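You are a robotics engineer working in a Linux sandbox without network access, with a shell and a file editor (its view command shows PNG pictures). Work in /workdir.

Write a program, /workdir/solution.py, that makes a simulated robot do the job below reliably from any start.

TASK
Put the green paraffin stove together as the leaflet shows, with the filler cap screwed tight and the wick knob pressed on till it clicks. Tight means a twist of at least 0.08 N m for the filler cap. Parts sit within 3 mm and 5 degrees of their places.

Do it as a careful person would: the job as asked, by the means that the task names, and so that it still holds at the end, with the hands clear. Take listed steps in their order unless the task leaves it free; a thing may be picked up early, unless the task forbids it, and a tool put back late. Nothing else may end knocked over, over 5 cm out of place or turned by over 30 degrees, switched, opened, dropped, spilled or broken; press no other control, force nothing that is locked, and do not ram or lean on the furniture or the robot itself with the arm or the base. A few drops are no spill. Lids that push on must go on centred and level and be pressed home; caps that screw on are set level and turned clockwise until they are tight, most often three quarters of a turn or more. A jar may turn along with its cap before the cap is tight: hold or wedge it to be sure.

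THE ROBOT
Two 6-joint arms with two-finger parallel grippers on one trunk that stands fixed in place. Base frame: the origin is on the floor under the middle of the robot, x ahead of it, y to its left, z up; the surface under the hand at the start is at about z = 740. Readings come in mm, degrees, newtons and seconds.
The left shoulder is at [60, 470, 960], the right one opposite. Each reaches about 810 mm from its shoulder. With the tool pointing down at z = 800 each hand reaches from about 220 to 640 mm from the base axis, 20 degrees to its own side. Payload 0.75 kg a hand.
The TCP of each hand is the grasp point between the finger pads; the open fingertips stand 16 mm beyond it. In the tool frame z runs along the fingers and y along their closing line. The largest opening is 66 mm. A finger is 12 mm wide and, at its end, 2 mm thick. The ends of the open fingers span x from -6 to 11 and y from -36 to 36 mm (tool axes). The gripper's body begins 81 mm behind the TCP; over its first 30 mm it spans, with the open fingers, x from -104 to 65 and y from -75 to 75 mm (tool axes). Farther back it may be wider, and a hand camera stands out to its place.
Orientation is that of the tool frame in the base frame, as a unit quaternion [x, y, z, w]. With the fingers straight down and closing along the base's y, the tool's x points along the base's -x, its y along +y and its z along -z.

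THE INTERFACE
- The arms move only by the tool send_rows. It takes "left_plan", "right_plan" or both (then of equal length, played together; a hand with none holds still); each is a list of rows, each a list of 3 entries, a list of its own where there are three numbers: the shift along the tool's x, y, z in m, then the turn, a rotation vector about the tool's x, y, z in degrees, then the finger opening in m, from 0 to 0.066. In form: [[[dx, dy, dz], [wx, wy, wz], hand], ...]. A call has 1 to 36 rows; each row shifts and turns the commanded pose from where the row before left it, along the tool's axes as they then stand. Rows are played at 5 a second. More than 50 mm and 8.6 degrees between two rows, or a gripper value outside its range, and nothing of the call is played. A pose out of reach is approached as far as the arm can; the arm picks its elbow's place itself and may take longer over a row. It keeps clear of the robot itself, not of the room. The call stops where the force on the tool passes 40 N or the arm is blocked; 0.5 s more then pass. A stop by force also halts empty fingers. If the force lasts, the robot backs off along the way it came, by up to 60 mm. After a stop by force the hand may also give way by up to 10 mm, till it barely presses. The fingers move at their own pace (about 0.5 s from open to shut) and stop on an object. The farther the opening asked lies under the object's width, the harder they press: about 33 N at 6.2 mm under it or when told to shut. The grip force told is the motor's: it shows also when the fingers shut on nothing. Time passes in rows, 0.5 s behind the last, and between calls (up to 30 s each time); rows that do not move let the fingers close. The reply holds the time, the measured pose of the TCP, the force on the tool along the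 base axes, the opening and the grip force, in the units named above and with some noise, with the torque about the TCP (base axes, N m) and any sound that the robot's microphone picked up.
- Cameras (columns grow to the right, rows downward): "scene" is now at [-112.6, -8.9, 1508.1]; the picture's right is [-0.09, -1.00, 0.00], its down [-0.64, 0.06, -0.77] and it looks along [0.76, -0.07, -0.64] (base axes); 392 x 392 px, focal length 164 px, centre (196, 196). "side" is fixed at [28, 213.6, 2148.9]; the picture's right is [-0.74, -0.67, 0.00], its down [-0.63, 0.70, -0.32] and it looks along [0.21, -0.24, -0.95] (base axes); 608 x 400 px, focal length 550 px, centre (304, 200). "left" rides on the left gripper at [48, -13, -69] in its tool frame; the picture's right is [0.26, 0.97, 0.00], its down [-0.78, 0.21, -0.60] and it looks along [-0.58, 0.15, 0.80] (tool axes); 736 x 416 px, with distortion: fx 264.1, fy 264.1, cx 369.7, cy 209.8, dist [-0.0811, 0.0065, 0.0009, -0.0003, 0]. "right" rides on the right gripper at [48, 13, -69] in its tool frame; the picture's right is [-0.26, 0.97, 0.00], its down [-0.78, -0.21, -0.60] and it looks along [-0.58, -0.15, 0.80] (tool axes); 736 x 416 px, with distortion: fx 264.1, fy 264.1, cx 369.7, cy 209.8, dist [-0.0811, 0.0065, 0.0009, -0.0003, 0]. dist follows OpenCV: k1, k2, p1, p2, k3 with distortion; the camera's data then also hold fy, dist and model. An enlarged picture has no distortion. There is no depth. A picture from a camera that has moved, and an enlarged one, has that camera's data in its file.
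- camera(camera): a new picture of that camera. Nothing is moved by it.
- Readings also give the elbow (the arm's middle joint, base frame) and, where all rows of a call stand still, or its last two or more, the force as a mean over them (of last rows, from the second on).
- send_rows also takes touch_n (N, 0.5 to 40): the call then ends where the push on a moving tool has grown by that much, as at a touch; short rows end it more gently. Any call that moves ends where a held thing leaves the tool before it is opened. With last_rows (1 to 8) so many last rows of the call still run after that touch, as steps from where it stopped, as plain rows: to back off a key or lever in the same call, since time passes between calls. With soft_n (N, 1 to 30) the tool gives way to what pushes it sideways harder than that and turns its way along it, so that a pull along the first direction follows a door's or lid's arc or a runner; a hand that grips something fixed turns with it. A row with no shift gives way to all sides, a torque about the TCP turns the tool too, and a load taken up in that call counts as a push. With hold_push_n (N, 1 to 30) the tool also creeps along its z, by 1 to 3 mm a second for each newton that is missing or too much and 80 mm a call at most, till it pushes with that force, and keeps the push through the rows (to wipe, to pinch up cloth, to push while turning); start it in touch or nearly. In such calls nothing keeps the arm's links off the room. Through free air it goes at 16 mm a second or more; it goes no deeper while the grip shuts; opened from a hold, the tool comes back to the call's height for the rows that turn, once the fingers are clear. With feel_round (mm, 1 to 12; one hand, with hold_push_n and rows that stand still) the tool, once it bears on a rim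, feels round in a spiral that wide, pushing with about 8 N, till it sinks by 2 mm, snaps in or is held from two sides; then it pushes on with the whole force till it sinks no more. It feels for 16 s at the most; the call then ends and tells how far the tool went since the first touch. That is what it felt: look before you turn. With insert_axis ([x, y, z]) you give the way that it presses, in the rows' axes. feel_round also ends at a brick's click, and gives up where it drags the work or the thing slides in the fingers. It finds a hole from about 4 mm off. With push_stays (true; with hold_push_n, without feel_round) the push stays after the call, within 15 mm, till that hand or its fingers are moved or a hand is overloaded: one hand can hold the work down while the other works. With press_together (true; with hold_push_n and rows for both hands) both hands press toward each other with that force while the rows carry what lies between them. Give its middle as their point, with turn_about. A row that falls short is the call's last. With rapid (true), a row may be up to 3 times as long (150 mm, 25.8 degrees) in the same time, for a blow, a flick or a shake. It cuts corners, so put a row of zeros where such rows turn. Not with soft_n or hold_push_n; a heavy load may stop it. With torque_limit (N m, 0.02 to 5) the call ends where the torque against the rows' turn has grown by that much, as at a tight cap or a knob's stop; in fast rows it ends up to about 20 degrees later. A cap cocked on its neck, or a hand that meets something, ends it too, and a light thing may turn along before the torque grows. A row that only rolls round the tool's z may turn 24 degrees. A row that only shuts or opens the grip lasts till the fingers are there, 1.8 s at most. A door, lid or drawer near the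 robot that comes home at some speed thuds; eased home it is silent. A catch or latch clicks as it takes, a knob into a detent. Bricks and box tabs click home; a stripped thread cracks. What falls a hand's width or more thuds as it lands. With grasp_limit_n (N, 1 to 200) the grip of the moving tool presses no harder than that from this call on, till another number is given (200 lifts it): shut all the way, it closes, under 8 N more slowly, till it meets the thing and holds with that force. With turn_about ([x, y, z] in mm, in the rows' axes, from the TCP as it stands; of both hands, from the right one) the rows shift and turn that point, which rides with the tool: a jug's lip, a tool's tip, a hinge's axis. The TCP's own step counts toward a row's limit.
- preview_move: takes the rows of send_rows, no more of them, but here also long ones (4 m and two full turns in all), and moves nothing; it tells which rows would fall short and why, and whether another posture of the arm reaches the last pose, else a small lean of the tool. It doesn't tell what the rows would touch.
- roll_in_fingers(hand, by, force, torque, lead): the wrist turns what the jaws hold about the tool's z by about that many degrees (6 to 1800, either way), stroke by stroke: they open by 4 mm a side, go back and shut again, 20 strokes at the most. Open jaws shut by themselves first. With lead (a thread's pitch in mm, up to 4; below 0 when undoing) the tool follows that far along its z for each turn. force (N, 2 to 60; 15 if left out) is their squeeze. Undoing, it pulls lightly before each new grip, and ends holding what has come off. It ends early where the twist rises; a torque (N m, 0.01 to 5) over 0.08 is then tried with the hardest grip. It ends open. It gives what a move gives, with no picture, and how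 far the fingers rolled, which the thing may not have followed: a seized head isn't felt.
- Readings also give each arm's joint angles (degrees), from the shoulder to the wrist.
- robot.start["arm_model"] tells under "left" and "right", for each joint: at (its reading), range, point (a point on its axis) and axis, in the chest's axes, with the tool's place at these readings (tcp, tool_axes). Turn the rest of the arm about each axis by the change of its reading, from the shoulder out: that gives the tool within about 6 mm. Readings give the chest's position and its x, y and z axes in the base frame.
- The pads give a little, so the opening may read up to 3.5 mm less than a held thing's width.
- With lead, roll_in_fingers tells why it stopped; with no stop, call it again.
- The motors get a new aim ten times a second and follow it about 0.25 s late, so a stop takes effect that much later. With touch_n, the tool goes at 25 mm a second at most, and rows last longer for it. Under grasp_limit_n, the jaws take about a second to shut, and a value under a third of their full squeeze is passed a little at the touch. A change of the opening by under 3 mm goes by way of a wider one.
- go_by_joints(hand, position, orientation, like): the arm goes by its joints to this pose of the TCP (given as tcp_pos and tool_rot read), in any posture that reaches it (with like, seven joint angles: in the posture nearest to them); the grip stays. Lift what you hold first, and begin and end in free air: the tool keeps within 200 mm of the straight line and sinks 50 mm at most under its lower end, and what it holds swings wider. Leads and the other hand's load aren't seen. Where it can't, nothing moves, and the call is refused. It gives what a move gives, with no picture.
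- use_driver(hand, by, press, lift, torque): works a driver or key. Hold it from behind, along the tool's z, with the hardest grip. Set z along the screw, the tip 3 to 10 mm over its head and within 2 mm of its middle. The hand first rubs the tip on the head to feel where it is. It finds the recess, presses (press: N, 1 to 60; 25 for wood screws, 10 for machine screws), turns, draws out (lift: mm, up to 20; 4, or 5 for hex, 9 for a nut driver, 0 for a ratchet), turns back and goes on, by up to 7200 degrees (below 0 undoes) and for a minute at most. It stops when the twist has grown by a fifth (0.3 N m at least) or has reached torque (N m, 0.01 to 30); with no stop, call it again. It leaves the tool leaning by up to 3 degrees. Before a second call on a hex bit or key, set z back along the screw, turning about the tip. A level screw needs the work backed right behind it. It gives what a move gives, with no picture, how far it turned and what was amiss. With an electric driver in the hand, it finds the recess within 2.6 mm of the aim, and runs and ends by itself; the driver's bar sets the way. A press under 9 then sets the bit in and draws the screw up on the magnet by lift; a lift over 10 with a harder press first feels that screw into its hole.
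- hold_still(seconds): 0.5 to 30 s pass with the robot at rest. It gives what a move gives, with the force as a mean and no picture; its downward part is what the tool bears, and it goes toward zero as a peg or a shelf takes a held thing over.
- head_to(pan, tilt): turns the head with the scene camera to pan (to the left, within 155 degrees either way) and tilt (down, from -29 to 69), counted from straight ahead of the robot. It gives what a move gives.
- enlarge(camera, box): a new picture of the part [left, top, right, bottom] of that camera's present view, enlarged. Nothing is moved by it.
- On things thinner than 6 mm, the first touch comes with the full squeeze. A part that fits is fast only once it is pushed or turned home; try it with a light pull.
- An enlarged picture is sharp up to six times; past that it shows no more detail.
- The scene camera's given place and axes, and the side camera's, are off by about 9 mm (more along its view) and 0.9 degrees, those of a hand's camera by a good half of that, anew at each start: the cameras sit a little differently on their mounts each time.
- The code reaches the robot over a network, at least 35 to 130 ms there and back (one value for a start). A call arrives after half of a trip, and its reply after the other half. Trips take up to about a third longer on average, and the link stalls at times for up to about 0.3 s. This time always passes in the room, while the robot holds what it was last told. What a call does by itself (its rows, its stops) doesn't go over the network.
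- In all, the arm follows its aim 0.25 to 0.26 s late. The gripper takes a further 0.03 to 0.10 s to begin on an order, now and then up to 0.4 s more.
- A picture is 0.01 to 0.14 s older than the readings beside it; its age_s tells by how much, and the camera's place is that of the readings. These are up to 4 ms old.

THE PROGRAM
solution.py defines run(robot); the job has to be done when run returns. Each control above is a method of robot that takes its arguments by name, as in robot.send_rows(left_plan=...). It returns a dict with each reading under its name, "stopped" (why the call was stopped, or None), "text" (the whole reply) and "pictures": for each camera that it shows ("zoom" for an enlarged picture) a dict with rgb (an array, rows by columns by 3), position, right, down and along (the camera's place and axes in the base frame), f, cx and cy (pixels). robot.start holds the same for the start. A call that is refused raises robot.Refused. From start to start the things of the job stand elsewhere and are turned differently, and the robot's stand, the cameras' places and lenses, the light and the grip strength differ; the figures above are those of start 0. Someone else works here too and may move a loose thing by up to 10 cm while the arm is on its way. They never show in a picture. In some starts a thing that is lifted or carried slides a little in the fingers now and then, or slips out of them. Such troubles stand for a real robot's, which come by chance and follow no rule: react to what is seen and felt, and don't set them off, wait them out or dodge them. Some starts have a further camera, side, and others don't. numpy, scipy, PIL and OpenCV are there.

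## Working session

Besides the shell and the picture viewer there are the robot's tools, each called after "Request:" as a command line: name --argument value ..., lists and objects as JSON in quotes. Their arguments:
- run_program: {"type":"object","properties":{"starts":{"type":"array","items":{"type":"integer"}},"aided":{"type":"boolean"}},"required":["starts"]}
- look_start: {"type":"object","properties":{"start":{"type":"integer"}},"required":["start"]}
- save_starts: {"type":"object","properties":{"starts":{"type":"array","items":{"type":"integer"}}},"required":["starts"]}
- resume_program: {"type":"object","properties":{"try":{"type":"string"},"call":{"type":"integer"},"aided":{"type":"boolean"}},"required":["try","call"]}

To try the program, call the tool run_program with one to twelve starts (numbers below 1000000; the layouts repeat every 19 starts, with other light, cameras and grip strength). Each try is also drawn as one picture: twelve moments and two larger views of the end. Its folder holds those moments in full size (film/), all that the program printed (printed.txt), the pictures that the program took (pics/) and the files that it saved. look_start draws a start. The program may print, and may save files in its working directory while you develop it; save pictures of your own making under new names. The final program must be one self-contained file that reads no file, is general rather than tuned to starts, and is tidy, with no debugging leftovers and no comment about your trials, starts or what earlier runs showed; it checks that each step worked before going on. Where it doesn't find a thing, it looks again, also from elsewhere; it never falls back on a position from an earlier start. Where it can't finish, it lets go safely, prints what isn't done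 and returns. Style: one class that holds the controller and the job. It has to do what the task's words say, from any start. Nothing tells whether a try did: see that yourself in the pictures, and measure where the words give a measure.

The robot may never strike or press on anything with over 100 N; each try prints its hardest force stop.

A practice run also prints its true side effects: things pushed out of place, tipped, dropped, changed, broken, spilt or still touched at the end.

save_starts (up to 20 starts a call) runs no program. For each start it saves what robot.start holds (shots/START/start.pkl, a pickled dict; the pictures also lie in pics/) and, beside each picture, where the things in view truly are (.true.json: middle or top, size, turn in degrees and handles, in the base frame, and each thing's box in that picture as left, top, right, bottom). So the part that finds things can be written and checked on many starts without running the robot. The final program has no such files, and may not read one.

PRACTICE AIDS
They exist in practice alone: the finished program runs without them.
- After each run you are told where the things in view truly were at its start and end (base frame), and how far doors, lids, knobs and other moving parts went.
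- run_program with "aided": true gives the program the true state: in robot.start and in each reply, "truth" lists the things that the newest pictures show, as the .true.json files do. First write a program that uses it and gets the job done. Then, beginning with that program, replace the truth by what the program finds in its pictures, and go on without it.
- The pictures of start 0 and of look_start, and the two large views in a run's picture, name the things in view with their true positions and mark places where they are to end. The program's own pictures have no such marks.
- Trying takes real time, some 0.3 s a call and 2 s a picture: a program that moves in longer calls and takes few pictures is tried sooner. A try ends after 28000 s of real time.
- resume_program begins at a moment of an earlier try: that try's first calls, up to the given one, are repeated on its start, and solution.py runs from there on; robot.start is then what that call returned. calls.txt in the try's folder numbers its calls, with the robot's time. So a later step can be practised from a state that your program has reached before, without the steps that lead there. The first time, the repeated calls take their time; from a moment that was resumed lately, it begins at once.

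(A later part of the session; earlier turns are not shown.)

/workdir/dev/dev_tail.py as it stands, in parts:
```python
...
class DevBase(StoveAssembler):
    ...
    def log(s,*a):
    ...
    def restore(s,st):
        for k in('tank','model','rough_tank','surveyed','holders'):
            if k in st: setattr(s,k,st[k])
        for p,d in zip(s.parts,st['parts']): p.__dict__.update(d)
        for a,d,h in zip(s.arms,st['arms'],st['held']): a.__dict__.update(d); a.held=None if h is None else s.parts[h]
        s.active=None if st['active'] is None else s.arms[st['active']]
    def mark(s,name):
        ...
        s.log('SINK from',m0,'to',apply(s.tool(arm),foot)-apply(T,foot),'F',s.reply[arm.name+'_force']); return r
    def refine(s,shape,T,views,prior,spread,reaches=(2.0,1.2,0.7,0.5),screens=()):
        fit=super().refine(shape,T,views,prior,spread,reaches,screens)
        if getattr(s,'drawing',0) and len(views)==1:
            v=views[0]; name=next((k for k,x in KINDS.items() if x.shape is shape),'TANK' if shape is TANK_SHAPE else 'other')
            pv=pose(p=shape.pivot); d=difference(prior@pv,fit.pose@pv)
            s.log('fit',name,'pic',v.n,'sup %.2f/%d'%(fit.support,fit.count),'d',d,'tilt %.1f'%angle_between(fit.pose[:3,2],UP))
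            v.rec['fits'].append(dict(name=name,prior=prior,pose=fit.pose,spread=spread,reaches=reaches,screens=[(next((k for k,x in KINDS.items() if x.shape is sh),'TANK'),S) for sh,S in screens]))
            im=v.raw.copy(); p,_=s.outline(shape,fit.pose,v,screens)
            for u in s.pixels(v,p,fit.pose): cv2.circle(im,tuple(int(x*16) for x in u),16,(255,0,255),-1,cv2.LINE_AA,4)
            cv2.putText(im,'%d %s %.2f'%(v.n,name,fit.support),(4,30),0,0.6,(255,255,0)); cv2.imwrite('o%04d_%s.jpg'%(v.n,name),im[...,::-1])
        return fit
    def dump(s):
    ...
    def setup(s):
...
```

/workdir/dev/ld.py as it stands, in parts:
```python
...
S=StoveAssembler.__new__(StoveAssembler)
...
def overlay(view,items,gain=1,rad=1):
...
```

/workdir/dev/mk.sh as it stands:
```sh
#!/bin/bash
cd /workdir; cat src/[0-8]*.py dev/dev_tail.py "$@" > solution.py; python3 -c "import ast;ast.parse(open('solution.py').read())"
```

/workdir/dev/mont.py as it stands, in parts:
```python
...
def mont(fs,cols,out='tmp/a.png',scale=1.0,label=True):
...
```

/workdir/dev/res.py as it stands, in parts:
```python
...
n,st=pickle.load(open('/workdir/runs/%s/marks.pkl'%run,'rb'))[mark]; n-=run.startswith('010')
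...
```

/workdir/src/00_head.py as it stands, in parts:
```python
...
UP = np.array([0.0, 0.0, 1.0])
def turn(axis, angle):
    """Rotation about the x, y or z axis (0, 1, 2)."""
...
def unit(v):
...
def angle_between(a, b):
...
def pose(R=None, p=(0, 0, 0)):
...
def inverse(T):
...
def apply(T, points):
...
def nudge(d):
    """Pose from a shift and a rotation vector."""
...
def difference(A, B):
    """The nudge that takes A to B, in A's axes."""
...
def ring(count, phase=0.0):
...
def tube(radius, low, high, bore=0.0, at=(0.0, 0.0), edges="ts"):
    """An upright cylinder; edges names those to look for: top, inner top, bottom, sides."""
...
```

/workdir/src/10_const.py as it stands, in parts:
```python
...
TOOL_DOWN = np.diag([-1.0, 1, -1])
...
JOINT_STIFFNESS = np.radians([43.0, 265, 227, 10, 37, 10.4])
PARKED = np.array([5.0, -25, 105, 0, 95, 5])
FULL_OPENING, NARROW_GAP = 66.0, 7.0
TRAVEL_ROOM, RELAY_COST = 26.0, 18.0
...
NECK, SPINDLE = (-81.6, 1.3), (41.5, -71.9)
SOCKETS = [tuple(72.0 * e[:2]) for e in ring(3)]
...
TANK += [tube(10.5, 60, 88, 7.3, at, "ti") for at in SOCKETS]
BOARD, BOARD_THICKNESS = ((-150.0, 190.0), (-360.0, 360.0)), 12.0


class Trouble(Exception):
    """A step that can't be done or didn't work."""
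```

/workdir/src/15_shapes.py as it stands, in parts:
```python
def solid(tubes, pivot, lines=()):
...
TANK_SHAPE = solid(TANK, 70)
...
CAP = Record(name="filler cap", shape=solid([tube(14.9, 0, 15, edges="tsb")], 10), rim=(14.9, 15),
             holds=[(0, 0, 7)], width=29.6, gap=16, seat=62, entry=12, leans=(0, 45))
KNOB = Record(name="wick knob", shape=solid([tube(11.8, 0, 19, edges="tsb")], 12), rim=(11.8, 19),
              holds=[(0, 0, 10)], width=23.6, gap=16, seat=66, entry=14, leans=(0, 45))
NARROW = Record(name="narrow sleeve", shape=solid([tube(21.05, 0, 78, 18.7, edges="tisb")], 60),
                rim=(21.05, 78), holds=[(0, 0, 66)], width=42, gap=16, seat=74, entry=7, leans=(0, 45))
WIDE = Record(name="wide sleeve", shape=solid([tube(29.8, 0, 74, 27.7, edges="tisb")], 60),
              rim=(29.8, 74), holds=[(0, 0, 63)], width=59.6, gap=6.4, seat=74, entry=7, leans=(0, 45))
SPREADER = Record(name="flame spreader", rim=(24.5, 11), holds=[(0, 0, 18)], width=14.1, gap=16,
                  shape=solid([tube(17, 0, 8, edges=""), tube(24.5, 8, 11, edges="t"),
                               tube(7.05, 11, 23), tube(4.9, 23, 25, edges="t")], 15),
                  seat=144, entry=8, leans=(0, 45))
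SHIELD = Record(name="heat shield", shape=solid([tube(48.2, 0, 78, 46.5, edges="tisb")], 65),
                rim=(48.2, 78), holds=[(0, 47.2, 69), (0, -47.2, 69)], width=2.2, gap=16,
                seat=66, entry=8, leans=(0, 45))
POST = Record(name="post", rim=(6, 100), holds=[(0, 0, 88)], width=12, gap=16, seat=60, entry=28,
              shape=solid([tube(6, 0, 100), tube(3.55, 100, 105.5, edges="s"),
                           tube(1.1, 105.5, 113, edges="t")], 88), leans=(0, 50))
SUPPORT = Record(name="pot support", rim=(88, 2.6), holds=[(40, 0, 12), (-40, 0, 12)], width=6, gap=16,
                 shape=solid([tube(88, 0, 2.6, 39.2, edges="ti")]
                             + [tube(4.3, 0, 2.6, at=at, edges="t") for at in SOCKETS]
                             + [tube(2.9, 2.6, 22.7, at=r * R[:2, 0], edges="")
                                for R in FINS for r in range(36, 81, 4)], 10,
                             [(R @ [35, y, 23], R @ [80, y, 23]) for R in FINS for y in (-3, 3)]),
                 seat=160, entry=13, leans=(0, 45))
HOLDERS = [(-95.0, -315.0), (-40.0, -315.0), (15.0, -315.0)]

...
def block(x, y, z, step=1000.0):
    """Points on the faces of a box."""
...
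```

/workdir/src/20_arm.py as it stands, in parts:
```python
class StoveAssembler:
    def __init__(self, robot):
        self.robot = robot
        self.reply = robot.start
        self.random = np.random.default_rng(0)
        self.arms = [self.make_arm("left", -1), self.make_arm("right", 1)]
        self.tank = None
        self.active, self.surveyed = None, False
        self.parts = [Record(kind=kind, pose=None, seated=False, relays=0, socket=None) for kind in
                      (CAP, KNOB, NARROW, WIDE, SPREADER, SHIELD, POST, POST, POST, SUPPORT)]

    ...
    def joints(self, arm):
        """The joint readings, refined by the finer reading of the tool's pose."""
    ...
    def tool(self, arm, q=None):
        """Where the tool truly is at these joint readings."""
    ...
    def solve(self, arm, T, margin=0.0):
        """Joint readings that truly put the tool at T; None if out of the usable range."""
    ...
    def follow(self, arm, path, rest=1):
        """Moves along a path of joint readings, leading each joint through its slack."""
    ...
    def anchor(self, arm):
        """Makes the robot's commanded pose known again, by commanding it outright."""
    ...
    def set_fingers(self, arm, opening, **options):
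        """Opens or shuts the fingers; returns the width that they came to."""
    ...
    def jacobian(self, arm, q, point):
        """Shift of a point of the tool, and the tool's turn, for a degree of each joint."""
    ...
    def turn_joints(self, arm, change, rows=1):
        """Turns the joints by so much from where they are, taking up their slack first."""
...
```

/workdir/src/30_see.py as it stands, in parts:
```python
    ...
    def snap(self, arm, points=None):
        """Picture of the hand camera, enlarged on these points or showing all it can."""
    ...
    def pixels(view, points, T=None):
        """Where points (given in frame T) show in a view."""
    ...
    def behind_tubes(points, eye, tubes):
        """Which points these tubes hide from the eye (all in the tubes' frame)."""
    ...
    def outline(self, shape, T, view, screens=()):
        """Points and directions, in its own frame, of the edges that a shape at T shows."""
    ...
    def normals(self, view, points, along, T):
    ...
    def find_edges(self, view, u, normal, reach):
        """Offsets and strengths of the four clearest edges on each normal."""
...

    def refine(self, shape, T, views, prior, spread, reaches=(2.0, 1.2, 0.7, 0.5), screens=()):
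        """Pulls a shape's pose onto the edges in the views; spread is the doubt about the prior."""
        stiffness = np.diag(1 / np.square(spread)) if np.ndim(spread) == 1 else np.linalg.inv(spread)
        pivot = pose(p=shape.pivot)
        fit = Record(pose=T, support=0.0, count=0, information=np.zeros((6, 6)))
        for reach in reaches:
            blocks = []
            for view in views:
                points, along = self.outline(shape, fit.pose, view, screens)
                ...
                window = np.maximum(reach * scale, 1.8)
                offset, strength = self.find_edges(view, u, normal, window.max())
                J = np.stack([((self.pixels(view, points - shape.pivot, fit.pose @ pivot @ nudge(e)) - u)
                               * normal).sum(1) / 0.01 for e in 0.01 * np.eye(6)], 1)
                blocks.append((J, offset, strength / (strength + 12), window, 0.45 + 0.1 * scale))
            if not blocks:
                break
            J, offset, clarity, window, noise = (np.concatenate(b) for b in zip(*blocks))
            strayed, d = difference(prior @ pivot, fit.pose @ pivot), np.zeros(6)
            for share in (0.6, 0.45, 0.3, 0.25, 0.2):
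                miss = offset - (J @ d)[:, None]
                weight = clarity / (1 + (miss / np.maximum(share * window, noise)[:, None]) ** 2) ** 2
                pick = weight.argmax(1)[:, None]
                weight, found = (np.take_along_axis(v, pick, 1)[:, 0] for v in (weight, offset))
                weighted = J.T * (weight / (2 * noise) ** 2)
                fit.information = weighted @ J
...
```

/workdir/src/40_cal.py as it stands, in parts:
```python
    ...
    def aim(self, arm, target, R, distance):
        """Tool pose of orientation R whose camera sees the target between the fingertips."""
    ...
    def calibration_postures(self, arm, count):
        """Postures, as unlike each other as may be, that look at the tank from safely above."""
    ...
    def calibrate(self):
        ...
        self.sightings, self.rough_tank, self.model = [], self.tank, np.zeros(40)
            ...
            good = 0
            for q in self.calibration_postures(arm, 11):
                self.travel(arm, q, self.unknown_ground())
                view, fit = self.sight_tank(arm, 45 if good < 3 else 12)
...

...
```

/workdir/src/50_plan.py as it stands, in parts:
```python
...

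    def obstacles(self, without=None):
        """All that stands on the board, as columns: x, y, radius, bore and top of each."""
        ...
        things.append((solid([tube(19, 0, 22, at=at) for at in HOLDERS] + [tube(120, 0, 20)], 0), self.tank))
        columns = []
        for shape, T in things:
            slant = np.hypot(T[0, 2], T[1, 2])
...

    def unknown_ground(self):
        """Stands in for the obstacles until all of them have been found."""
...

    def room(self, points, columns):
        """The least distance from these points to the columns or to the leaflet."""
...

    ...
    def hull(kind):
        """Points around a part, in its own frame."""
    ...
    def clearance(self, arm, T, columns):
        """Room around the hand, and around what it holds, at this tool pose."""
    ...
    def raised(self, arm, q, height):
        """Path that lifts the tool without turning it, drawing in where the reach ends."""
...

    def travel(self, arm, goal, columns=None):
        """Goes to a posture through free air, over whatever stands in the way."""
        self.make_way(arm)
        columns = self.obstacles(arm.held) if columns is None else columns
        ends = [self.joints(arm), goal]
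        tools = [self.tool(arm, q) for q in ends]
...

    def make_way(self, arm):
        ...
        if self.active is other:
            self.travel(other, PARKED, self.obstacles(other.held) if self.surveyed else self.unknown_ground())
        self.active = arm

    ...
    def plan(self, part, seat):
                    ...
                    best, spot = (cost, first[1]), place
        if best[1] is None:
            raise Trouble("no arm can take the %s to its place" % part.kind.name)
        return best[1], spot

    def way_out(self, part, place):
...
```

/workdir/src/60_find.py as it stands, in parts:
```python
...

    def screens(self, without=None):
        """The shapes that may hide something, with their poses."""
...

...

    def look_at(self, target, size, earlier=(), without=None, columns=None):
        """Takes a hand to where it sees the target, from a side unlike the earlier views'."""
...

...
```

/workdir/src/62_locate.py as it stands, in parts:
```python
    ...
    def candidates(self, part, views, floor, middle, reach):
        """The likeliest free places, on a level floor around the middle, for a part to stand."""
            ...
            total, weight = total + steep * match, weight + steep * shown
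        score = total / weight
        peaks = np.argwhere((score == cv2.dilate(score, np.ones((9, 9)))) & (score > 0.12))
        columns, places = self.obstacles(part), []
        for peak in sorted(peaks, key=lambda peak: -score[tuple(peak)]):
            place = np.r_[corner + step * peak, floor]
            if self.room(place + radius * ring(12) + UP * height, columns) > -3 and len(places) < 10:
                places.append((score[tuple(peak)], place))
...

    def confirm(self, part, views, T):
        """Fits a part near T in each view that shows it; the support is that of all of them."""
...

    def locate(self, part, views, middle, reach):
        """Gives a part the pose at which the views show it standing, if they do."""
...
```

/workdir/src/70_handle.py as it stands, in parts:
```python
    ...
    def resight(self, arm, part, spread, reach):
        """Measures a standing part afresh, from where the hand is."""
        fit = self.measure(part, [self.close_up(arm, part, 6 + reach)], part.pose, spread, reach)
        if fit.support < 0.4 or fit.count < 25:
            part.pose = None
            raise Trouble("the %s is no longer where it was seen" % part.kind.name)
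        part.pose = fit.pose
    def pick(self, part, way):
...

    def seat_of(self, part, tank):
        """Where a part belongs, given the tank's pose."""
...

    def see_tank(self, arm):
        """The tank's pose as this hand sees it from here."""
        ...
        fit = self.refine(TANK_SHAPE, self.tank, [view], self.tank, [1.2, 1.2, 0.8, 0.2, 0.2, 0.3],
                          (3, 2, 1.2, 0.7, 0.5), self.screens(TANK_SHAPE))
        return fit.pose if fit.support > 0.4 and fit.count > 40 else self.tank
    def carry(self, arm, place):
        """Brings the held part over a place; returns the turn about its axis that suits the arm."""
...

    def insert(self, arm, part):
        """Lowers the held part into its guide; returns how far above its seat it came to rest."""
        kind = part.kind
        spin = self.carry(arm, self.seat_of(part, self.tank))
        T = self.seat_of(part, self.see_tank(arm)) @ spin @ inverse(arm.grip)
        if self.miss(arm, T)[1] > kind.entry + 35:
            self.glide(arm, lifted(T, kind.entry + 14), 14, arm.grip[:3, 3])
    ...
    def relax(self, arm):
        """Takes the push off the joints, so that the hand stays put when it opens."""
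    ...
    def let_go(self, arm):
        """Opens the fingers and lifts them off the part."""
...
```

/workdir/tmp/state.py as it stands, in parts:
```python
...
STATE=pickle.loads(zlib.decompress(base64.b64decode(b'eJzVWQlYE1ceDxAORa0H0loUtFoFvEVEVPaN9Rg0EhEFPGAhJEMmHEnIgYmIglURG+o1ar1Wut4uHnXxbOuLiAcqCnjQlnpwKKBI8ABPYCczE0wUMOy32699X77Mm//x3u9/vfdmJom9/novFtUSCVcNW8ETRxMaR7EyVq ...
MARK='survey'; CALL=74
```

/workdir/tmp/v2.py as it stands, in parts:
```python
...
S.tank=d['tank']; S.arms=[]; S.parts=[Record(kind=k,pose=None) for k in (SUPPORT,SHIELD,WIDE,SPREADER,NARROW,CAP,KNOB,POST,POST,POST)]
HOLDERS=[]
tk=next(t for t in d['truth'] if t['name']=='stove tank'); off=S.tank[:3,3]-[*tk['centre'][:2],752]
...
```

```bash
cd /workdir; python3 - <<'E'
p='src/50_plan.py'
s=open(p).read()
a=s.index("    def obstacles(self, without=None):"); b=s.index("        columns = []\n")
s=s[:a]+'''    def things(self, without=None):
        """The shapes and poses of the tank and of all parts found."""
        things = [(TANK_SHAPE, self.tank)] if without is not TANK_SHAPE else []
        return things + [(part.kind.shape, self.place_of(part)) for part in self.parts
                         if part.pose is not None and part is not without]

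    def place_of(self, part):
        for arm in self.arms:
            if arm.held is part:
                return self.tool(arm) @ arm.grip
        return part.pose

    def obstacles(self, without=None):
        """All that stands on the board, the tank's chocks and the posts' holders included."""
        return self.columns(self.things(without) + [(CHOCKS, self.tank)] + [(HOLDER, T) for T in self.holders])

    @staticmethod
    def columns(things):
        """Shapes as upright columns: x, y, radius, bore and top of each."""
'''+s[b:]
open(p,'w').write(s)
p='src/60_find.py'
s=open(p).read()
a=s.index("    def screens("); b=s.index("    def look_at(")
s=s[:a]+s[b:]
s=s.replace('self.screens(','self.things(')
open(p,'w').write(s)
p='src/70_handle.py'
s=open(p).read().replace('self.screens(','self.things(')
open(p,'w').write(s)
p='src/15_shapes.py'
s=open(p).read().replace('HOLDERS = [(-95.0, -315.0), (-40.0, -315.0), (15.0, -315.0)]','CHOCKS, HOLDER = solid([tube(120, 0, 20)], 0), solid([tube(19, 0, 22)], 0)')
open(p,'w').write(s)
p='src/20_arm.py'
s=open(p).read().replace('self.tank = None\n','self.tank, self.holders = None, []\n')
open(p,'w').write(s)
p='src/62_locate.py'
s=open(p).read().replace("columns, places = self.obstacles(part), []","columns, places = self.columns(self.things(part)), []").replace("self.room(place + radius * ring(12) + UP * height, columns) > -3","self.room(place + np.r_[radius * ring(12), [UP]] - 10 * UP, columns) > -4")
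open(p,'w').write(s)
E
cat >> tmp/v2.py <<'E'
ims=[]
for v in sv:
    ims.append(overlay(v,[(p.kind.shape,p.pose,(255,0,255)) for p in S.parts],rad=0.8))
mont(ims,2)
E
python3 tmp/v2.py 010_start3
```

```text
pot support 6.4s ['0.73/0.65 1', '0.73/0.38 1', '0.73/0.36 1', '0.73/0.31 1', '0.73/0.31 1', '0.73/0.31 1', '0.73/0.31 1']
heat shield 1.7s ['0.61/0.75 2', '0.28/0.21 335', '0.24/0.19 500', '0.27/0.16 434', '0.22/0.20 335', '0.27/0.14 97', '0.22/0.15 244']
wide sleeve 1.4s ['0.69/0.31 3', '0.46/0.26 225', '0.33/0.18 426', '0.25/0.25 481', '0.28/0.18 290', '0.28/0.14 468', '0.28/0.11 131']
flame spreader 1.4s ['0.79/0.77 1', '0.32/0.32 129', '0.42/0.18 83', '0.31/0.25 95', '0.32/0.20 85', '0.36/0.12 548', '0.35/0.11 524']
narrow sleeve 1.4s ['0.38/0.62 1', '0.36/0.15 463', '0.37/0.12 387', '0.29/0.20 418', '0.30/0.18 360', '0.35/0.12 342', '0.32/0.13 233']
filler cap 1.4s ['0.73/0.87 1', '0.44/0.32 191', '0.38/0.29 143', '0.34/0.30 98', '0.38/0.25 131', '0.34/0.27 103', '0.35/0.25 149']
wick knob 1.6s ['0.66/0.81 1', '0.40/0.32 288', '0.31/0.31 15', '0.33/0.23 424', '0.35/0.21 327', '0.29/0.23 601', '0.31/0.18 524']
post 1.6s ['0.55/0.71 2', '0.46/0.67 1', '0.36/0.21 13', '0.34/0.21 78', '0.37/0.14 446', '0.33/0.18 45', '0.36/0.12 41']
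post 1.7s ['0.46/0.67 1', '0.36/0.21 13', '0.34/0.21 78', '0.37/0.14 446', '0.33/0.18 45', '0.36/0.12 41', '0.32/0.12 38']
post 1.8s ['0.31/0.35 43', '0.36/0.21 13', '0.34/0.21 78', '0.37/0.14 446', '0.33/0.18 45', '0.36/0.12 41', '0.32/0.12 38']
```

View /workdir/tmp/a.png

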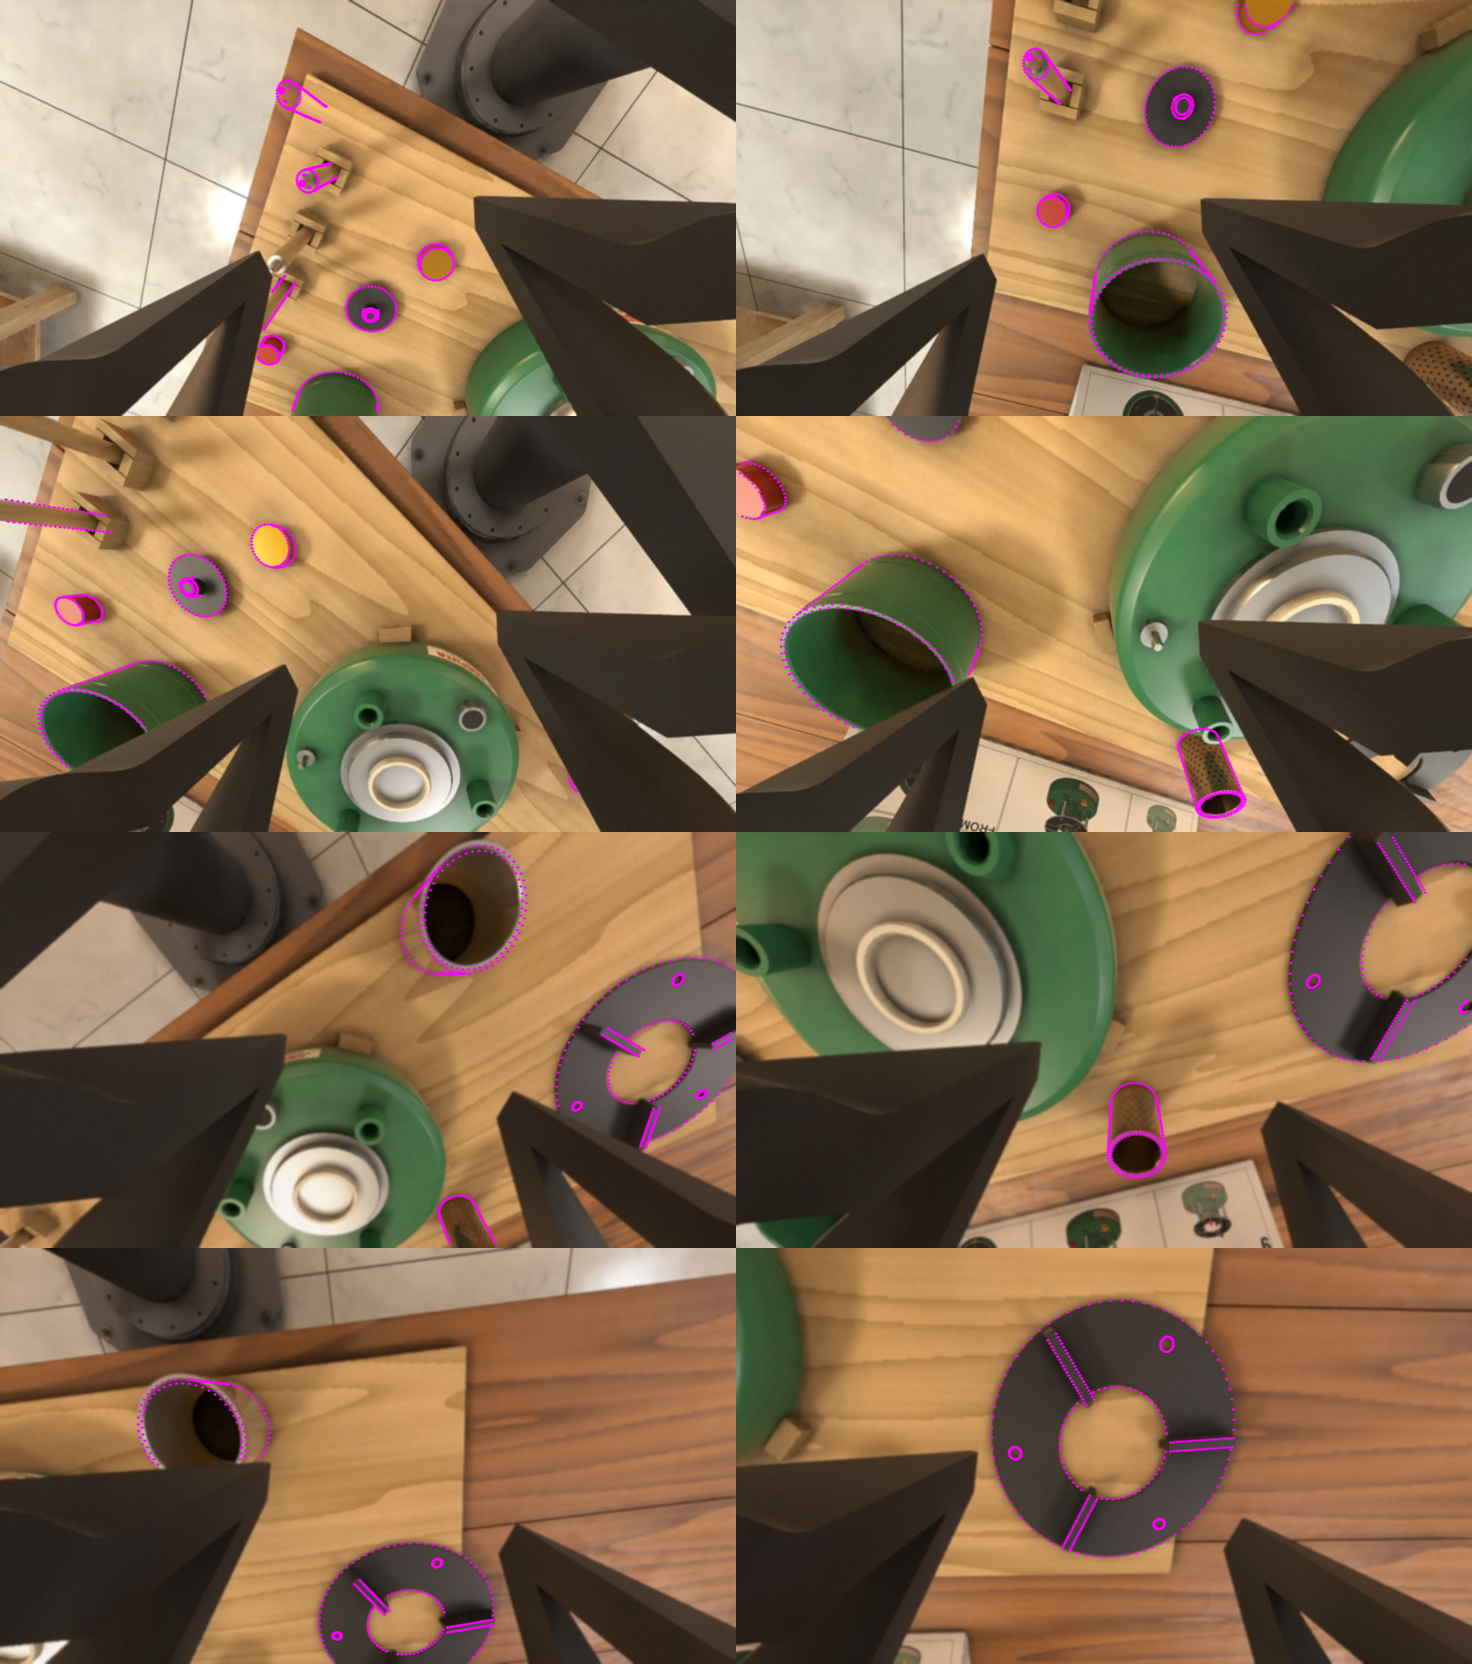

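```bash
cd /workdir; cat > src/60_find.py <<'E'

    # ------------------------------------------------------------ finding the parts

    def look_at(self, target, size, earlier=(), without=None):
        """Takes a free hand to where it sees the target, from a side unlike the earlier views'."""
        columns, choices = self.ground(), []
        for arm in (arm for arm in self.arms if arm.held is None):
            toward = np.degrees(np.arctan2(*(target - arm.shoulder)[1::-1]))
            for roll in (0, -35, 35, -70, 70, -110, 110):
                for lean in range(-30, 31, 10):
                    R = turn(2, toward + roll) @ turn(1, -lean) @ TOOL_DOWN
                    for distance in 110 + 1.6 * size + np.array([0, 35, 70, 120, 180]):
                        T, sight = self.aim(arm, target, R, distance)
                        q = self.solve(arm, T, 3)
                        if q is None:
                            continue
                        alike = sum(max(0, 1 - angle_between(sight, target - view.pose[:3, 3]) / 45)
                                    for view in earlier)
                        choices.append((abs(angle_between(sight, -UP) - 15) / 20 + distance / 120 + 5 * alike
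                                        + abs(roll) / 200 + 0.8 * (arm is not self.active), arm, T, q))
        for _, arm, T, q in sorted(choices, key=lambda choice: choice[0]):
            eye = (T @ arm.mount)[:3, 3]
            hidden = any(self.behind_tubes(apply(inverse(S), [target]), apply(inverse(S), eye), shape.tubes)[0]
                         for shape, S in self.things(without)) if without is not None else False
            if not hidden and self.clearance(arm, T, columns) > TRAVEL_ROOM:
                self.travel(arm, q)
                if arm.opening < FULL_OPENING:
                    self.set_fingers(arm, FULL_OPENING)
                return arm
        raise Trouble("no hand can get a look at a place")

    def view_field(self, target, earlier):
        """A picture of the ground around a target, from a side not yet used for it."""
        arm = self.look_at(target, 105, [view for view in earlier if np.allclose(view.target, target, atol=30)])
        view = self.snap(arm, target + block((-105, 105), (-105, 105), (-25, 55)))
        view.target = target
        return view

    def measure(self, part, view, guess, spread, reach=3.0):
        """Fits a part near a guessed pose; a poor fit is tried again a wall's thickness aside."""
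        reaches = [r for r in (9, 6, 4, 3, 2, 1.3, 0.8, 0.5, 0.35) if r <= reach]
        shape, screens = part.kind.shape, self.things(part)
        fit = self.refine(shape, guess, view, guess, spread, reaches, screens)
        if 0.22 < fit.support < 0.65:
            fit = max([fit] + [self.refine(shape, fit.pose @ pose(p=shift), view, guess, spread, reaches[-4:], screens)
                               for shift in 1.9 * ring(5)], key=lambda fit: fit.support)
        return fit

    def close_up(self, arm, part, margin=6):
        points = self.hull(part.kind)
        return self.snap(arm, apply(self.place_of(part), points + margin * unit(points - part.kind.shape.pivot)))
E
python3 - <<'E'
p='src/30_see.py'
s=open(p).read()
a=s.index("    def refine(")
s=s[:a]+'''    def refine(self, shape, T, view, prior, spread, reaches, screens=()):
        """Pulls a shape's pose onto the edges in a view; spread is the doubt about the prior.
        The support is the share of the outline that ends up on an edge."""
        stiffness, pivot = np.diag(1 / np.square(spread)), pose(p=shape.pivot)
        fit = Record(pose=T, support=0.0, count=0, information=np.zeros((6, 6)))
        for reach in reaches:
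            points, along = self.outline(shape, fit.pose, view, screens)
            if len(points) < 8:
                break
            u, normal = self.normals(view, points, along, fit.pose)
            scale = view.f / np.linalg.norm(apply(fit.pose, points) - view.pose[:3, 3], axis=1)
            window, noise = np.maximum(reach * scale, 1.8), 0.45 + 0.1 * scale
            offset, strength = self.find_edges(view, u, normal, window.max())
            clarity = strength / (strength + 12)
            J = np.stack([((self.pixels(view, points - shape.pivot, fit.pose @ pivot @ nudge(e)) - u)
                           * normal).sum(1) / 0.01 for e in 0.01 * np.eye(6)], 1)
'''+s[s.index("            strayed, d = difference(prior"):]
open(p,'w').write(s)
p='src/40_cal.py'
s=open(p).read().replace('[view]','view').replace("self.calibration_postures(arm, 11):\n                self.travel(arm, q, self.unknown_ground())","self.calibration_postures(arm, 11):\n                self.travel(arm, q)").replace("self.unknown_ground()","self.ground()")
open(p,'w').write(s)
p='src/70_handle.py'
s=open(p).read().replace('[view]','view').replace("[self.close_up(arm, part, 6 + reach)]","self.close_up(arm, part, 6 + reach)")
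open(p,'w').write(s)
p='src/50_plan.py'
s=open(p).read()
a=s.index("    def unknown_ground"); b=s.index("    def room(")
s=s[:a]+'''    def ground(self, without=None):
        """The obstacles; while a part is missing, all ground counts as being as high as a post."""
        if all(part.pose is not None for part in self.parts):
            return self.obstacles(without)
        return np.r_[self.obstacles(without), [[*self.tank[:2, 3], 520, 0, self.tank[2, 3] + 115]]]

'''+s[b:]
s=s.replace("def travel(self, arm, goal, columns=None):","def travel(self, arm, goal):").replace("        columns = self.obstacles(arm.held) if columns is None else columns\n        ends = [self.joints(arm), goal]","        columns, ends = self.ground(arm.held), [self.joints(arm), goal]")
s=s.replace("self.travel(other, PARKED, self.obstacles(other.held) if self.surveyed else self.unknown_ground())","self.travel(other, PARKED)")
open(p,'w').write(s)
p='src/20_arm.py'
s=open(p).read().replace("self.active, self.surveyed = None, False","self.active = None")
open(p,'w').write(s)
p='src/62_locate.py'
s=open(p).read().replace("score = total / weight","score = cv2.GaussianBlur(total / weight, (0, 0), 0.7)").replace("[view]","view")
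open(p,'w').write(s)
p='dev/dev_tail.py'
s=open(p).read().replace("def refine(s,shape,T,views,prior,spread,reaches=(2.0,1.2,0.7,0.5),screens=()):\n        fit=super().refine(shape,T,views,prior,spread,reaches,screens)\n        if getattr(s,'drawing',0) and len(views)==1:\n            v=views[0]; name",
"def measure(s,part,v,prior,spread,reach=3.0):\n        s.inner=1; fit=super().measure(part,v,prior,spread,reach); s.inner=0; return s.draw(fit,part.kind.shape,v,prior,spread,reach,s.things(part))\n    def refine(s,shape,T,v,prior,spread,reaches,screens=()):\n        fit=super().refine(shape,T,v,prior,spread,reaches,screens)\n        return fit if getattr(s,'inner',0) else s.draw(fit,shape,v,prior,spread,reaches,screens)\n    def confirm(s,*a):\n        d=getattr(s,'drawing',0); s.drawing=0; r=super().confirm(*a); s.drawing=d; return r\n    def draw(s,fit,shape,v,prior,spread,reaches,screens):\n        if getattr(s,'drawing',0):\n            name")
open(p,'w').write(s)
E
sed -i 's/^HOLDERS=\[\]/S.holders=[]/' tmp/v2.py; python3 tmp/v2.py 010_start3
```

```text
pot support 13.8s ['0.73/0.66 1', '0.73/0.39 1', '0.73/0.37 1', '0.73/0.32 1', '0.73/0.31 1', '0.73/0.31 1', '0.73/0.31 1']
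heat shield 2.1s ['0.61/0.75 2', '0.27/0.30 336', '0.27/0.19 431', '0.22/0.21 337', '0.27/0.15 96', '0.24/0.16 498', '0.22/0.15 244']
wide sleeve 1.9s ['0.68/0.67 1', '0.32/0.20 424', '0.25/0.26 483', '0.28/0.19 291', '0.27/0.15 129', '0.28/0.14 468', '0.24/0.15 558']
flame spreader 2.3s ['0.79/0.76 1', '0.32/0.32 129', '0.42/0.20 82', '0.31/0.28 93', '0.32/0.21 84', '0.35/0.12 548', '0.35/0.11 524']
narrow sleeve 1.9s ['0.38/0.64 1', '0.36/0.18 384', '0.35/0.17 463', '0.34/0.12 342', '0.30/0.15 360', '0.35/0.10 279', '0.30/0.14 219']
filler cap 2.8s ['0.72/0.86 1', '0.44/0.30 189', '0.37/0.33 134', '0.34/0.33 98', '0.37/0.30 141', '0.33/0.31 469', '0.33/0.29 103']
wick knob 2.3s ['0.65/0.80 1', '0.39/0.33 288', '0.30/0.39 16', '0.34/0.23 327', '0.32/0.25 423', '0.29/0.23 601', '0.29/0.21 497']
post 2.0s ['0.54/0.70 2', '0.45/0.66 1', '0.33/0.42 45', '0.35/0.33 14', '0.34/0.14 79', '0.34/0.13 444', '0.31/0.15 652']
post 1.8s ['0.45/0.66 1', '0.33/0.42 45', '0.35/0.33 14', '0.34/0.14 79', '0.34/0.13 444', '0.31/0.15 652', '0.35/0.10 40']
post 1.9s ['0.33/0.42 45', '0.35/0.33 14', '0.30/0.19 18', '0.34/0.14 79', '0.34/0.13 444', '0.31/0.15 652', '0.35/0.10 40']
```

```bash
cd /workdir; python3 - <<'E'
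p='src/62_locate.py'
s=open(p).read()
a=s.index("    def locate(")
s=s[:a]+'''    def locate(self, part, views):
        """Gives a part the pose at which the views show it standing, if they do."""
        middle, reach = apply(self.tank, [20, 0, 0]), np.array([200.0, 400.0])
        best = 0.85
        for match, place in self.candidates(part, views, self.tank[2, 3], middle, reach):
            for yaw in range(0, 120, 10) if part.kind is SUPPORT else [0]:
                fit = self.confirm(part, views, pose(turn(2, yaw), place)) if match + 0.8 > best else None
                if fit and fit.support > 0.5 and match + fit.support > best:
                    best, part.pose = match + fit.support, fit.pose

    def find_parts(self):
        """Looks for the missing parts: around their last places, then all over the board."""
        fields = [apply(self.tank, field) for field in FIELDS]
        views = []
        for attempt in range(5):
            missing = sorted((part for part in self.parts if part.pose is None), key=lambda part: -part.kind.rim[0])
            if not missing:
                return
            near = [part.last for part in missing if part.last is not None and attempt < 2]
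            for target in near or (fields[::-1] if self.active is self.arms[0] else fields):
                views.append(self.view_field(target, views))
            for part in missing:
                self.locate(part, views)
                if part.kind is POST and part.pose is not None and part.last is None:
                    self.holders.append(part.pose)
        missing = [part.kind.name for part in self.parts if part.pose is None]
        if missing:
            raise Trouble("not to be found: " + ", ".join(missing))

    def lose(self, part):
        """Notes that a part isn't where it was thought to be."""
        part.last = np.r_[self.place_of(part)[:2, 3], self.tank[2, 3] + 25]
        part.pose = None
'''
open(p,'w').write(s)
p='src/10_const.py'
s=open(p).read().replace("BOARD, BOARD_THICKNESS = ((-150.0, 190.0), (-360.0, 360.0)), 12.0\n","BOARD, BOARD_THICKNESS = ((-150.0, 190.0), (-360.0, 360.0)), 12.0\nFIELDS = [(-40, -315, 80)] + [(x, y, 25) for y in (-285, -95, 95, 285) for x in (-65, 105)]\n")
open(p,'w').write(s)
p='src/20_arm.py'
s=open(p).read().replace("seated=False, relays=0, socket=None)","last=None, seated=False, relays=0)")
open(p,'w').write(s)
p='src/15_shapes.py'
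s=open(p).read().replace("holds=[(0, 0, 7)]","holds=[(-2.7, 0, 7)]")
s=s.replace("CHOCKS, HOLDER =","STEPS = [(CAP, NECK), (KNOB, SPINDLE)] + [(kind, (0, 0)) for kind in (NARROW, WIDE, SPREADER, SHIELD)]\nSTEPS += [(POST, at) for at in SOCKETS] + [(SUPPORT, (0, 0))]\nCHOCKS, HOLDER =")
open(p,'w').write(s)
p='src/50_plan.py'
s=open(p).read()
s=s.replace('''        if best[1] is None:
            raise Trouble("no arm can take the %s to its place" % part.kind.name)
        return best[1], spot
''','''        return Record(part=part, cost=best[0], way=best[1], spot=spot)
''')
open(p,'w').write(s)
p='src/70_handle.py'
s=open(p).read()
s=s.replace("            part.pose = None\n","            self.lose(part)\n")
a=s.index("    def seat_of("); b=s.index("    def see_tank(")
s=s[:a]+s[b:]
s=s.replace('''    def insert(self, arm, part):
        """Lowers the held part into its guide; returns how far above its seat it came to rest."""
        kind = part.kind
        spin = self.carry(arm, self.seat_of(part, self.tank))
        T = self.seat_of(part, self.see_tank(arm)) @ spin @ inverse(arm.grip)
''','''    def insert(self, arm, seat):
        """Lowers the held part onto a seat of the tank; returns how far above it it came to rest."""
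        kind = arm.held.kind
        seat = seat @ self.carry(arm, self.tank @ seat)
        T = self.see_tank(arm) @ seat @ inverse(arm.grip)
''').replace("T = self.seat_of(part, self.see_tank(arm)) @ spin @ inverse(arm.grip)","T = self.see_tank(arm) @ seat @ inverse(arm.grip)")
open(p,'w').write(s)
E
cat > src/80_job.py <<'E'

    # --------------------------------------------------------------------- the job

    def bear_down(self, arm, force):
        """Adds so much to the push straight down, by bending the soft joints."""
        J = self.jacobian(arm, self.joints(arm), arm.grip[:3, 3])
        self.turn_joints(arm, np.degrees(-force * J[2]) / 1000 / JOINT_STIFFNESS, 3)

    def press_on(self, arm):
        """Presses the held knob down, harder and harder, till it clicks."""
        for _ in range(9):
            self.bear_down(arm, 4)
            if "click" in self.reply["text"].lower():
                return
        raise Trouble("the wick knob didn't click")

    def screw_on(self, arm):
        """Turns the held cap clockwise till it is tight."""
        self.reply = self.robot.roll_in_fingers(hand=arm.name, by=900, force=15, torque=0.15, lead=3)
        self.log(rolltext(self.reply))
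        arm.opening = self.reply[arm.name + "_gripper_width"]
        self.anchor(arm)

    def fetch(self, kind, seat):
        """Takes a part of this kind in the hand that can seat it, by way of the board if need be."""
        for _ in range(4):
            plan = min((self.plan(part, self.tank @ seat) for part in self.parts
                        if part.kind is kind and not part.seated), key=lambda plan: plan.cost)
            if plan.way is None:
                break
            self.pick(plan.part, plan.way)
            if plan.spot is None:
                return plan.way.arm
            self.set_down(plan.way.arm, plan.spot)
            plan.part.relays += 1
        raise Trouble("no arm can take the %s to its place" % kind.name)

    def back_off(self):
        """After a mishap: lifts the hand, and opens it unless it still holds its part."""
        arm = self.active
        self.relax(arm)
        if arm.held is None:
            self.set_fingers(arm, max(arm.opening, self.reply[arm.name + "_gripper_width"] + 8))
        self.follow(arm, self.raised(arm, self.joints(arm), 60))

    def mount(self, kind, at):
        seat = pose(p=(*at, kind.seat))
        for _ in range(5):
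            try:
                self.find_parts()
                arm = self.active if self.active.held else self.fetch(kind, seat)
                part = arm.held
                above = self.insert(arm, seat)
                self.log('ABOVE',above); print(kind.name,'above %.1f'%above); self.mark('in%d'%self.step)
                if kind is CAP:
                    self.screw_on(arm)
                if kind is KNOB:
                    self.press_on(arm)
                self.let_go(arm)
                self.resight(arm, part, [3, 3, 3, 2, 2, 3], 4)
                self.log('final',(inverse(self.see_tank(arm))@part.pose)[:3,3]-seat[:3,3])
                part.seated = True
                return
            except Trouble as trouble:
                print(trouble); self.log('TROUBLE',trouble)
                if self.active.held: raise
                self.back_off()
        raise Trouble("the %s isn't fitted" % kind.name)
E
python3 - <<'E'
p='/workdir/dev/dev_tail.py'
s=open(p).read()
s+='''    def pick(s,part,way):
        s.log('PICK',part.kind.name,way.arm.name,way.hold,way.lean,way.heading,'at',part.pose[:3,3]); super().pick(part,way); a=way.arm
        s.log('picked width',s.reply[a.name+'_gripper_width'],s.reply[a.name+'_grasp_force'],'grip',a.grip[:3,3]); s.mark('held%d'%s.step)
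    def set_down(s,arm,spot): s.log('RELAY',spot[:3,3]); super().set_down(arm,spot)
    def view_field(s,*a):
        v=super().view_field(*a); v.rec['tag']=('survey',); return v
    def locate(s,part,views):
        super().locate(part,views); s.log('LOCATE',part.kind.name,None if part.pose is None else part.pose[:3,3])
    def bear_down(s,arm,force):
        super().bear_down(arm,force); s.log('  bear',force,'foot',apply(inverse(s.tank)@s.tool(arm),arm.grip[:3,3]),'F',s.reply[arm.name+'_force'])
def rolltext(R): return [l for l in R['text'].split('\\n') if not l.startswith(('left_','right_','chest','head'))]
'''
s=s.replace("for p,d in zip(s.parts,st['parts']): p.__dict__.update(d)","for p,d in zip(s.parts,st['parts']): p.__dict__.update(d)\n        if not s.holders: s.holders=[p.pose for p in s.parts if p.kind is POST and p.pose is not None]")
open(p,'w').write(s)
E
cat > dev/e5.py <<'E'
def run(robot):
    resumed='STATE' in globals()
    s=DevBase(robot,STATE if resumed else None)
    try:
        if not resumed:
            s.setup(); s.mark('cal')
        s.find_parts(); s.mark('survey')
        s.drawing=1; s.verbose=1
        for s.step,(kind,at) in enumerate(STEPS):
            if resumed and s.step<int(''.join(c for c in MARK if c.isdigit()) or 0): continue
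            s.mark('part%d'%s.step); s.mount(kind,at)
    except Exception: print(traceback.format_exc()[-700:])
    s.dump()
E
python3 dev/res.py 010_start3 survey dev/e5.py
```

```text
call 74
```

Request:
resume_program --try "010_start3" --call 74 --aided false

```text
start 3: the program ran to its end; ended at 345 s after 71 calls; force stops 0; side effects: none; picture: runs/014_start3/film.png
truly, at the start (base frame, mm): narrow burner sleeve middle [570.0, 147.0, 791.0], turned 177.0 degrees; wide burner sleeve middle [307.0, 249.0, 789.0], turned 1.0 degrees; flame spreader middle [429.0, -161.0, 764.0], turned 108.0 degrees; heat shield middle [567.0, -140.0, 791.0], turned 171.0 degrees; stove post middle [330.0, -245.0, 808.0], turned -90.0 degrees; stove post middle [385.0, -245.0, 808.0], turned -90.0 degrees; stove post middle [440.0, -245.0, 808.0], turned -90.0 degrees; pot support middle [509.0, 374.0, 763.0], turned -56.0 degrees; filler cap middle [360.0, -129.0, 759.0], turned 96.0 degrees; wick knob middle [521.0, -236.0, 761.0], turned 94.0 degrees; stove tank middle [425.0, 70.0, 796.0], turned -90.0 degrees; stove work board middle [445.0, 70.0, 756.0], turned -90.0 degrees
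truly, at the end (base frame, mm): narrow burner sleeve middle [570.0, 147.0, 791.0], turned 177.0 degrees; wide burner sleeve middle [307.0, 249.0, 789.0], turned 1.0 degrees; flame spreader middle [429.0, -161.0, 764.0], turned 108.0 degrees; heat shield middle [567.0, -140.0, 791.0], turned 171.0 degrees; stove post middle [330.0, -245.0, 808.0], turned -90.0 degrees; stove post middle [385.0, -245.0, 808.0], turned -90.0 degrees; stove post middle [440.0, -245.0, 808.0], turned -90.0 degrees; pot support middle [509.0, 374.0, 763.0], turned -56.0 degrees; filler cap middle [343.0, 68.0, 828.0], turned 150.0 degrees; wick knob middle [521.0, -236.0, 761.0], turned 94.0 degrees; stove tank middle [425.0, 70.0, 796.0], turned -89.0 degrees; stove work board middle [445.0, 70.0, 756.0], turned -90.0 degrees; stove leaflet middle [773.0, 36.0, 873.0], turned -90.0 degrees
filler cap above 7.7
line 1295, in play
    r=None; super().play(arm,commands,rest,**o); R=s.reply
            ~~~~~~~~~~~~^^^^^^^^^^^^^^^^^^^^^^^
  File "solution.py", line 289, in play
    self.reply = self.robot.send_rows(**{arm.name + "_plan": rows[first:first + 36]}, **options)
                 ~~~~~~~~~~~~~~~~~~~~^^^^^^^^^^^^^^^^^^^^^^^^^^^^^^^^^^^^^^^^^^^^^^^^^^^^^^^^^^^
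  File "solution.py", line 1262, in f
    r=getattr(s.r,k)(**a); s.calls+=1; return r
           ~~~~~~~~~~~~^^
Refused: 0.06609999999999999 is not a number from 0 to 0.066
```

```bash
cd /workdir; cut -c1-330 runs/014_start3/log.txt | grep -v "^\[.*step miss" ; grep "step miss" runs/014_start3/log.txt | tail -32; ls runs/014_start3; python3 dev/mont.py 2 1 runs/014_start3/o*.jpg
```

```text
wall 18:10:17
[75 188] MARK survey real 2
[75 188] MARK part0 real 2
[75 188] PICK filler cap right (-2.7, 0, 7) 0 312 at [ 365.45 -132.9   751.5 ]
[78 198] fit CAP pic 78 sup 0.71/73 d [ 0.16  0.99  0.18  0.03 -0.09 -0.  ] tilt 0.1
[85 205] fit CAP pic 85 sup 0.70/73 d [ 0.15 -0.13 -0.02 -0.01 -0.04  0.  ] tilt 0.1
[92 211] fit CAP pic 92 sup 0.67/63 d [-0.05  0.1  -0.48  0.05 -0.16  0.  ] tilt 0.2
[92 211] picked width 28.7 33.0 grip [ 0.87  0.05 22.01]
[92 211] MARK held0 real 58
[92 211] RELAY [303.04  -6.46 751.5 ]
[94 214] fit CAP pic 94 sup 0.65/64 d [-0.06  0.01  0.09  0.11 -0.13  0.  ] tilt 0.2
[98 219] SINK from [-0.97 -1.19  0.19] to [-0.98  0.11  0.09] F [-4.2, -10.2, 7.3]
[105 227] PICK filler cap left (-2.7, 0, 7) 0 300 at [302.05  -6.35 751.59]
[108 237] fit CAP pic 108 sup 0.65/73 d [ 0.3  -0.42  0.11  0.01 -0.04 -0.  ] tilt 0.2
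[115 244] fit CAP pic 115 sup 0.69/73 d [-0.06  0.23 -0.02  0.02 -0.02 -0.  ] tilt 0.2
[127 254] fit CAP pic 127 sup 0.69/64 d [-0.08 -0.02  0.38 -0.2   0.27 -0.  ] tilt 0.6
[127 254] picked width 29.0 32.9 grip [ 0.16 -0.2  20.98]
[127 254] MARK held0 real 179
[129 262] fit CAP pic 129 sup 0.69/64 d [-0.12  0.18  0.44 -0.04 -0.15 -0.  ] tilt 0.5
[130 262] fit TANK pic 130 sup 0.66/308 d [ 0.12  0.06 -0.14 -0.01  0.04 -0.05] tilt 0.0
[142 272] SINK from [-0.31 -0.15 12.8 ] to [-0.29 -2.3   7.7 ] F [-0.1, 0.3, 6.7]
[142 272] ABOVE 7.705124770349471
[142 272] MARK in0 real 247
[143 344] ['time_s: 344.2', 'fingers rolled: 197.0', 'strokes: 6']
[91 211]   step miss [-0.34 -0.78  0.46] lag [ 0.04  2.55  0.39 -0.31  0.27  0.41]
[95 215]   step miss [ 0.48  0.24 -0.44] lag [-0.14  0.27 -0.    0.04  0.39 -0.12]
[96 216]   step miss [-0.15 -1.16 -0.09] lag [-0.17  0.04  0.48  0.01  0.1  -0.06]
[97 217]   step miss [-0.94 -1.15 -2.8 ] lag [-0.14  0.3   0.95  0.01  0.09 -0.1 ]
[101 222]   step miss [-0.22 -0.68 -0.75] lag [ 0.06  2.72  0.37 -0.06  0.04  0.2 ]
[102 223]   step miss [0.26 0.3  0.6 ] lag [ 0.04  2.73  0.21 -0.07  0.19  0.21]
[103 224]   step miss [0.93 2.11 0.84] lag [ 0.05  2.6   0.29 -0.06 -0.44  0.23]
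[110 240]   step miss [-0.01 -2.18 -1.37] lag [-0.19  0.39 -0.17  0.26  0.11 -0.16]
[111 241]   step miss [-0.5  -0.44  0.99] lag [-0.08  0.44 -0.48  0.29  0.52 -0.17]
[112 242]   step miss [-0.48  0.18 -1.04] lag [-0.01  0.55 -0.47  0.27  0.51 -0.12]
[113 243]   step miss [-1.05  0.61 -0.46] lag [ 0.12  0.46 -0.2   0.28  0.42 -0.09]
[114 244]   step miss [ 1.04 -0.02  0.05] lag [ 0.06  0.51 -0.31  0.3   0.42 -0.07]
[116 245]   step miss [1.08 0.58 0.27] lag [-0.18  0.23  0.19  0.1  -0.12  0.17]
[117 246]   step miss [-1.28  2.9  -2.39] lag [-0.2   0.07  1.04  0.1  -0.56 -0.  ]
[118 246]   step miss [-0.62  0.02 -0.91] lag [-0.14  0.23  0.97  0.09  0.04 -0.02]
[119 247]   step miss [ 0.22 -1.71 -0.61] lag [ 0.06  0.45  0.45  0.07  0.28 -0.  ]
[120 248]   step miss [-0.32 -0.79 -0.62] lag [ 0.16  0.37  0.73  0.11 -0.65  0.02]
[121 249]   step miss [ 0.73  0.54 -0.82] lag [ 0.07  0.46  0.75  0.17 -0.7  -0.  ]
[122 250]   step miss [-0.07  1.4  -0.35] lag [-0.18  0.47  0.77  0.18 -0.39 -0.1 ]
[123 250]   step miss [-0.13 -0.06  0.46] lag [-0.18  0.45  0.69  0.21  0.27 -0.11]
[125 253]   step miss [-0.82  2.07  0.05] lag [-0.16  2.64  0.77  0.2  -0.14 -0.08]
[126 254]   step miss [-0.01  0.3  -0.92] lag [-0.16  2.74  0.8   0.16 -0.15 -0.05]
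[131 263]   step miss [-0.37  0.97 -2.83] lag [ 0.15  0.1   0.48  0.15  0.18 -0.  ]
[132 264]   step miss [ 0.02 -0.53 -0.59] lag [0.18 0.34 0.16 0.19 0.42 0.02]
[133 265]   step miss [ 0.73 -0.89 -0.12] lag [ 0.17  0.29  0.23  0.19 -0.03  0.02]
[134 266]   step miss [-0.33  0.93 -0.39] lag [ 0.14  0.09  0.69  0.13 -0.86  0.04]
[135 266]   step miss [-1.11  2.03 -1.67] lag [ 0.05  0.07  1.14  0.13 -0.52  0.03]
[136 267]   step miss [-0.06  0.11 -1.15] lag [ 0.    0.14  1.25  0.17 -0.21  0.04]
[137 268]   step miss [ 0.04  0.01 -1.15] lag [-0.01  0.17  1.2   0.17 -0.15  0.04]
[138 269]   step miss [ 0.14 -0.19 -1.15] lag [-0.01  0.21  1.13  0.17 -0.12  0.04]
[139 269]   step miss [ 0.26 -0.28 -1.16] lag [ 0.02  0.21  1.13  0.09 -0.55  0.09]
[140 270]   step miss [-0.31 -0.15 -0.68] lag [ 0.04  0.24  0.98  0.14 -0.46  0.15]
calls.txt
dump.pkl
film
film.png
log.txt
marks.pkl
o0078_CAP.jpg
o0085_CAP.jpg
o0092_CAP.jpg
o0094_CAP.jpg
o0108_CAP.jpg
o0115_CAP.jpg
o0127_CAP.jpg
o0129_CAP.jpg
o0130_TANK.jpg
pics
printed.txt
solution.py
```

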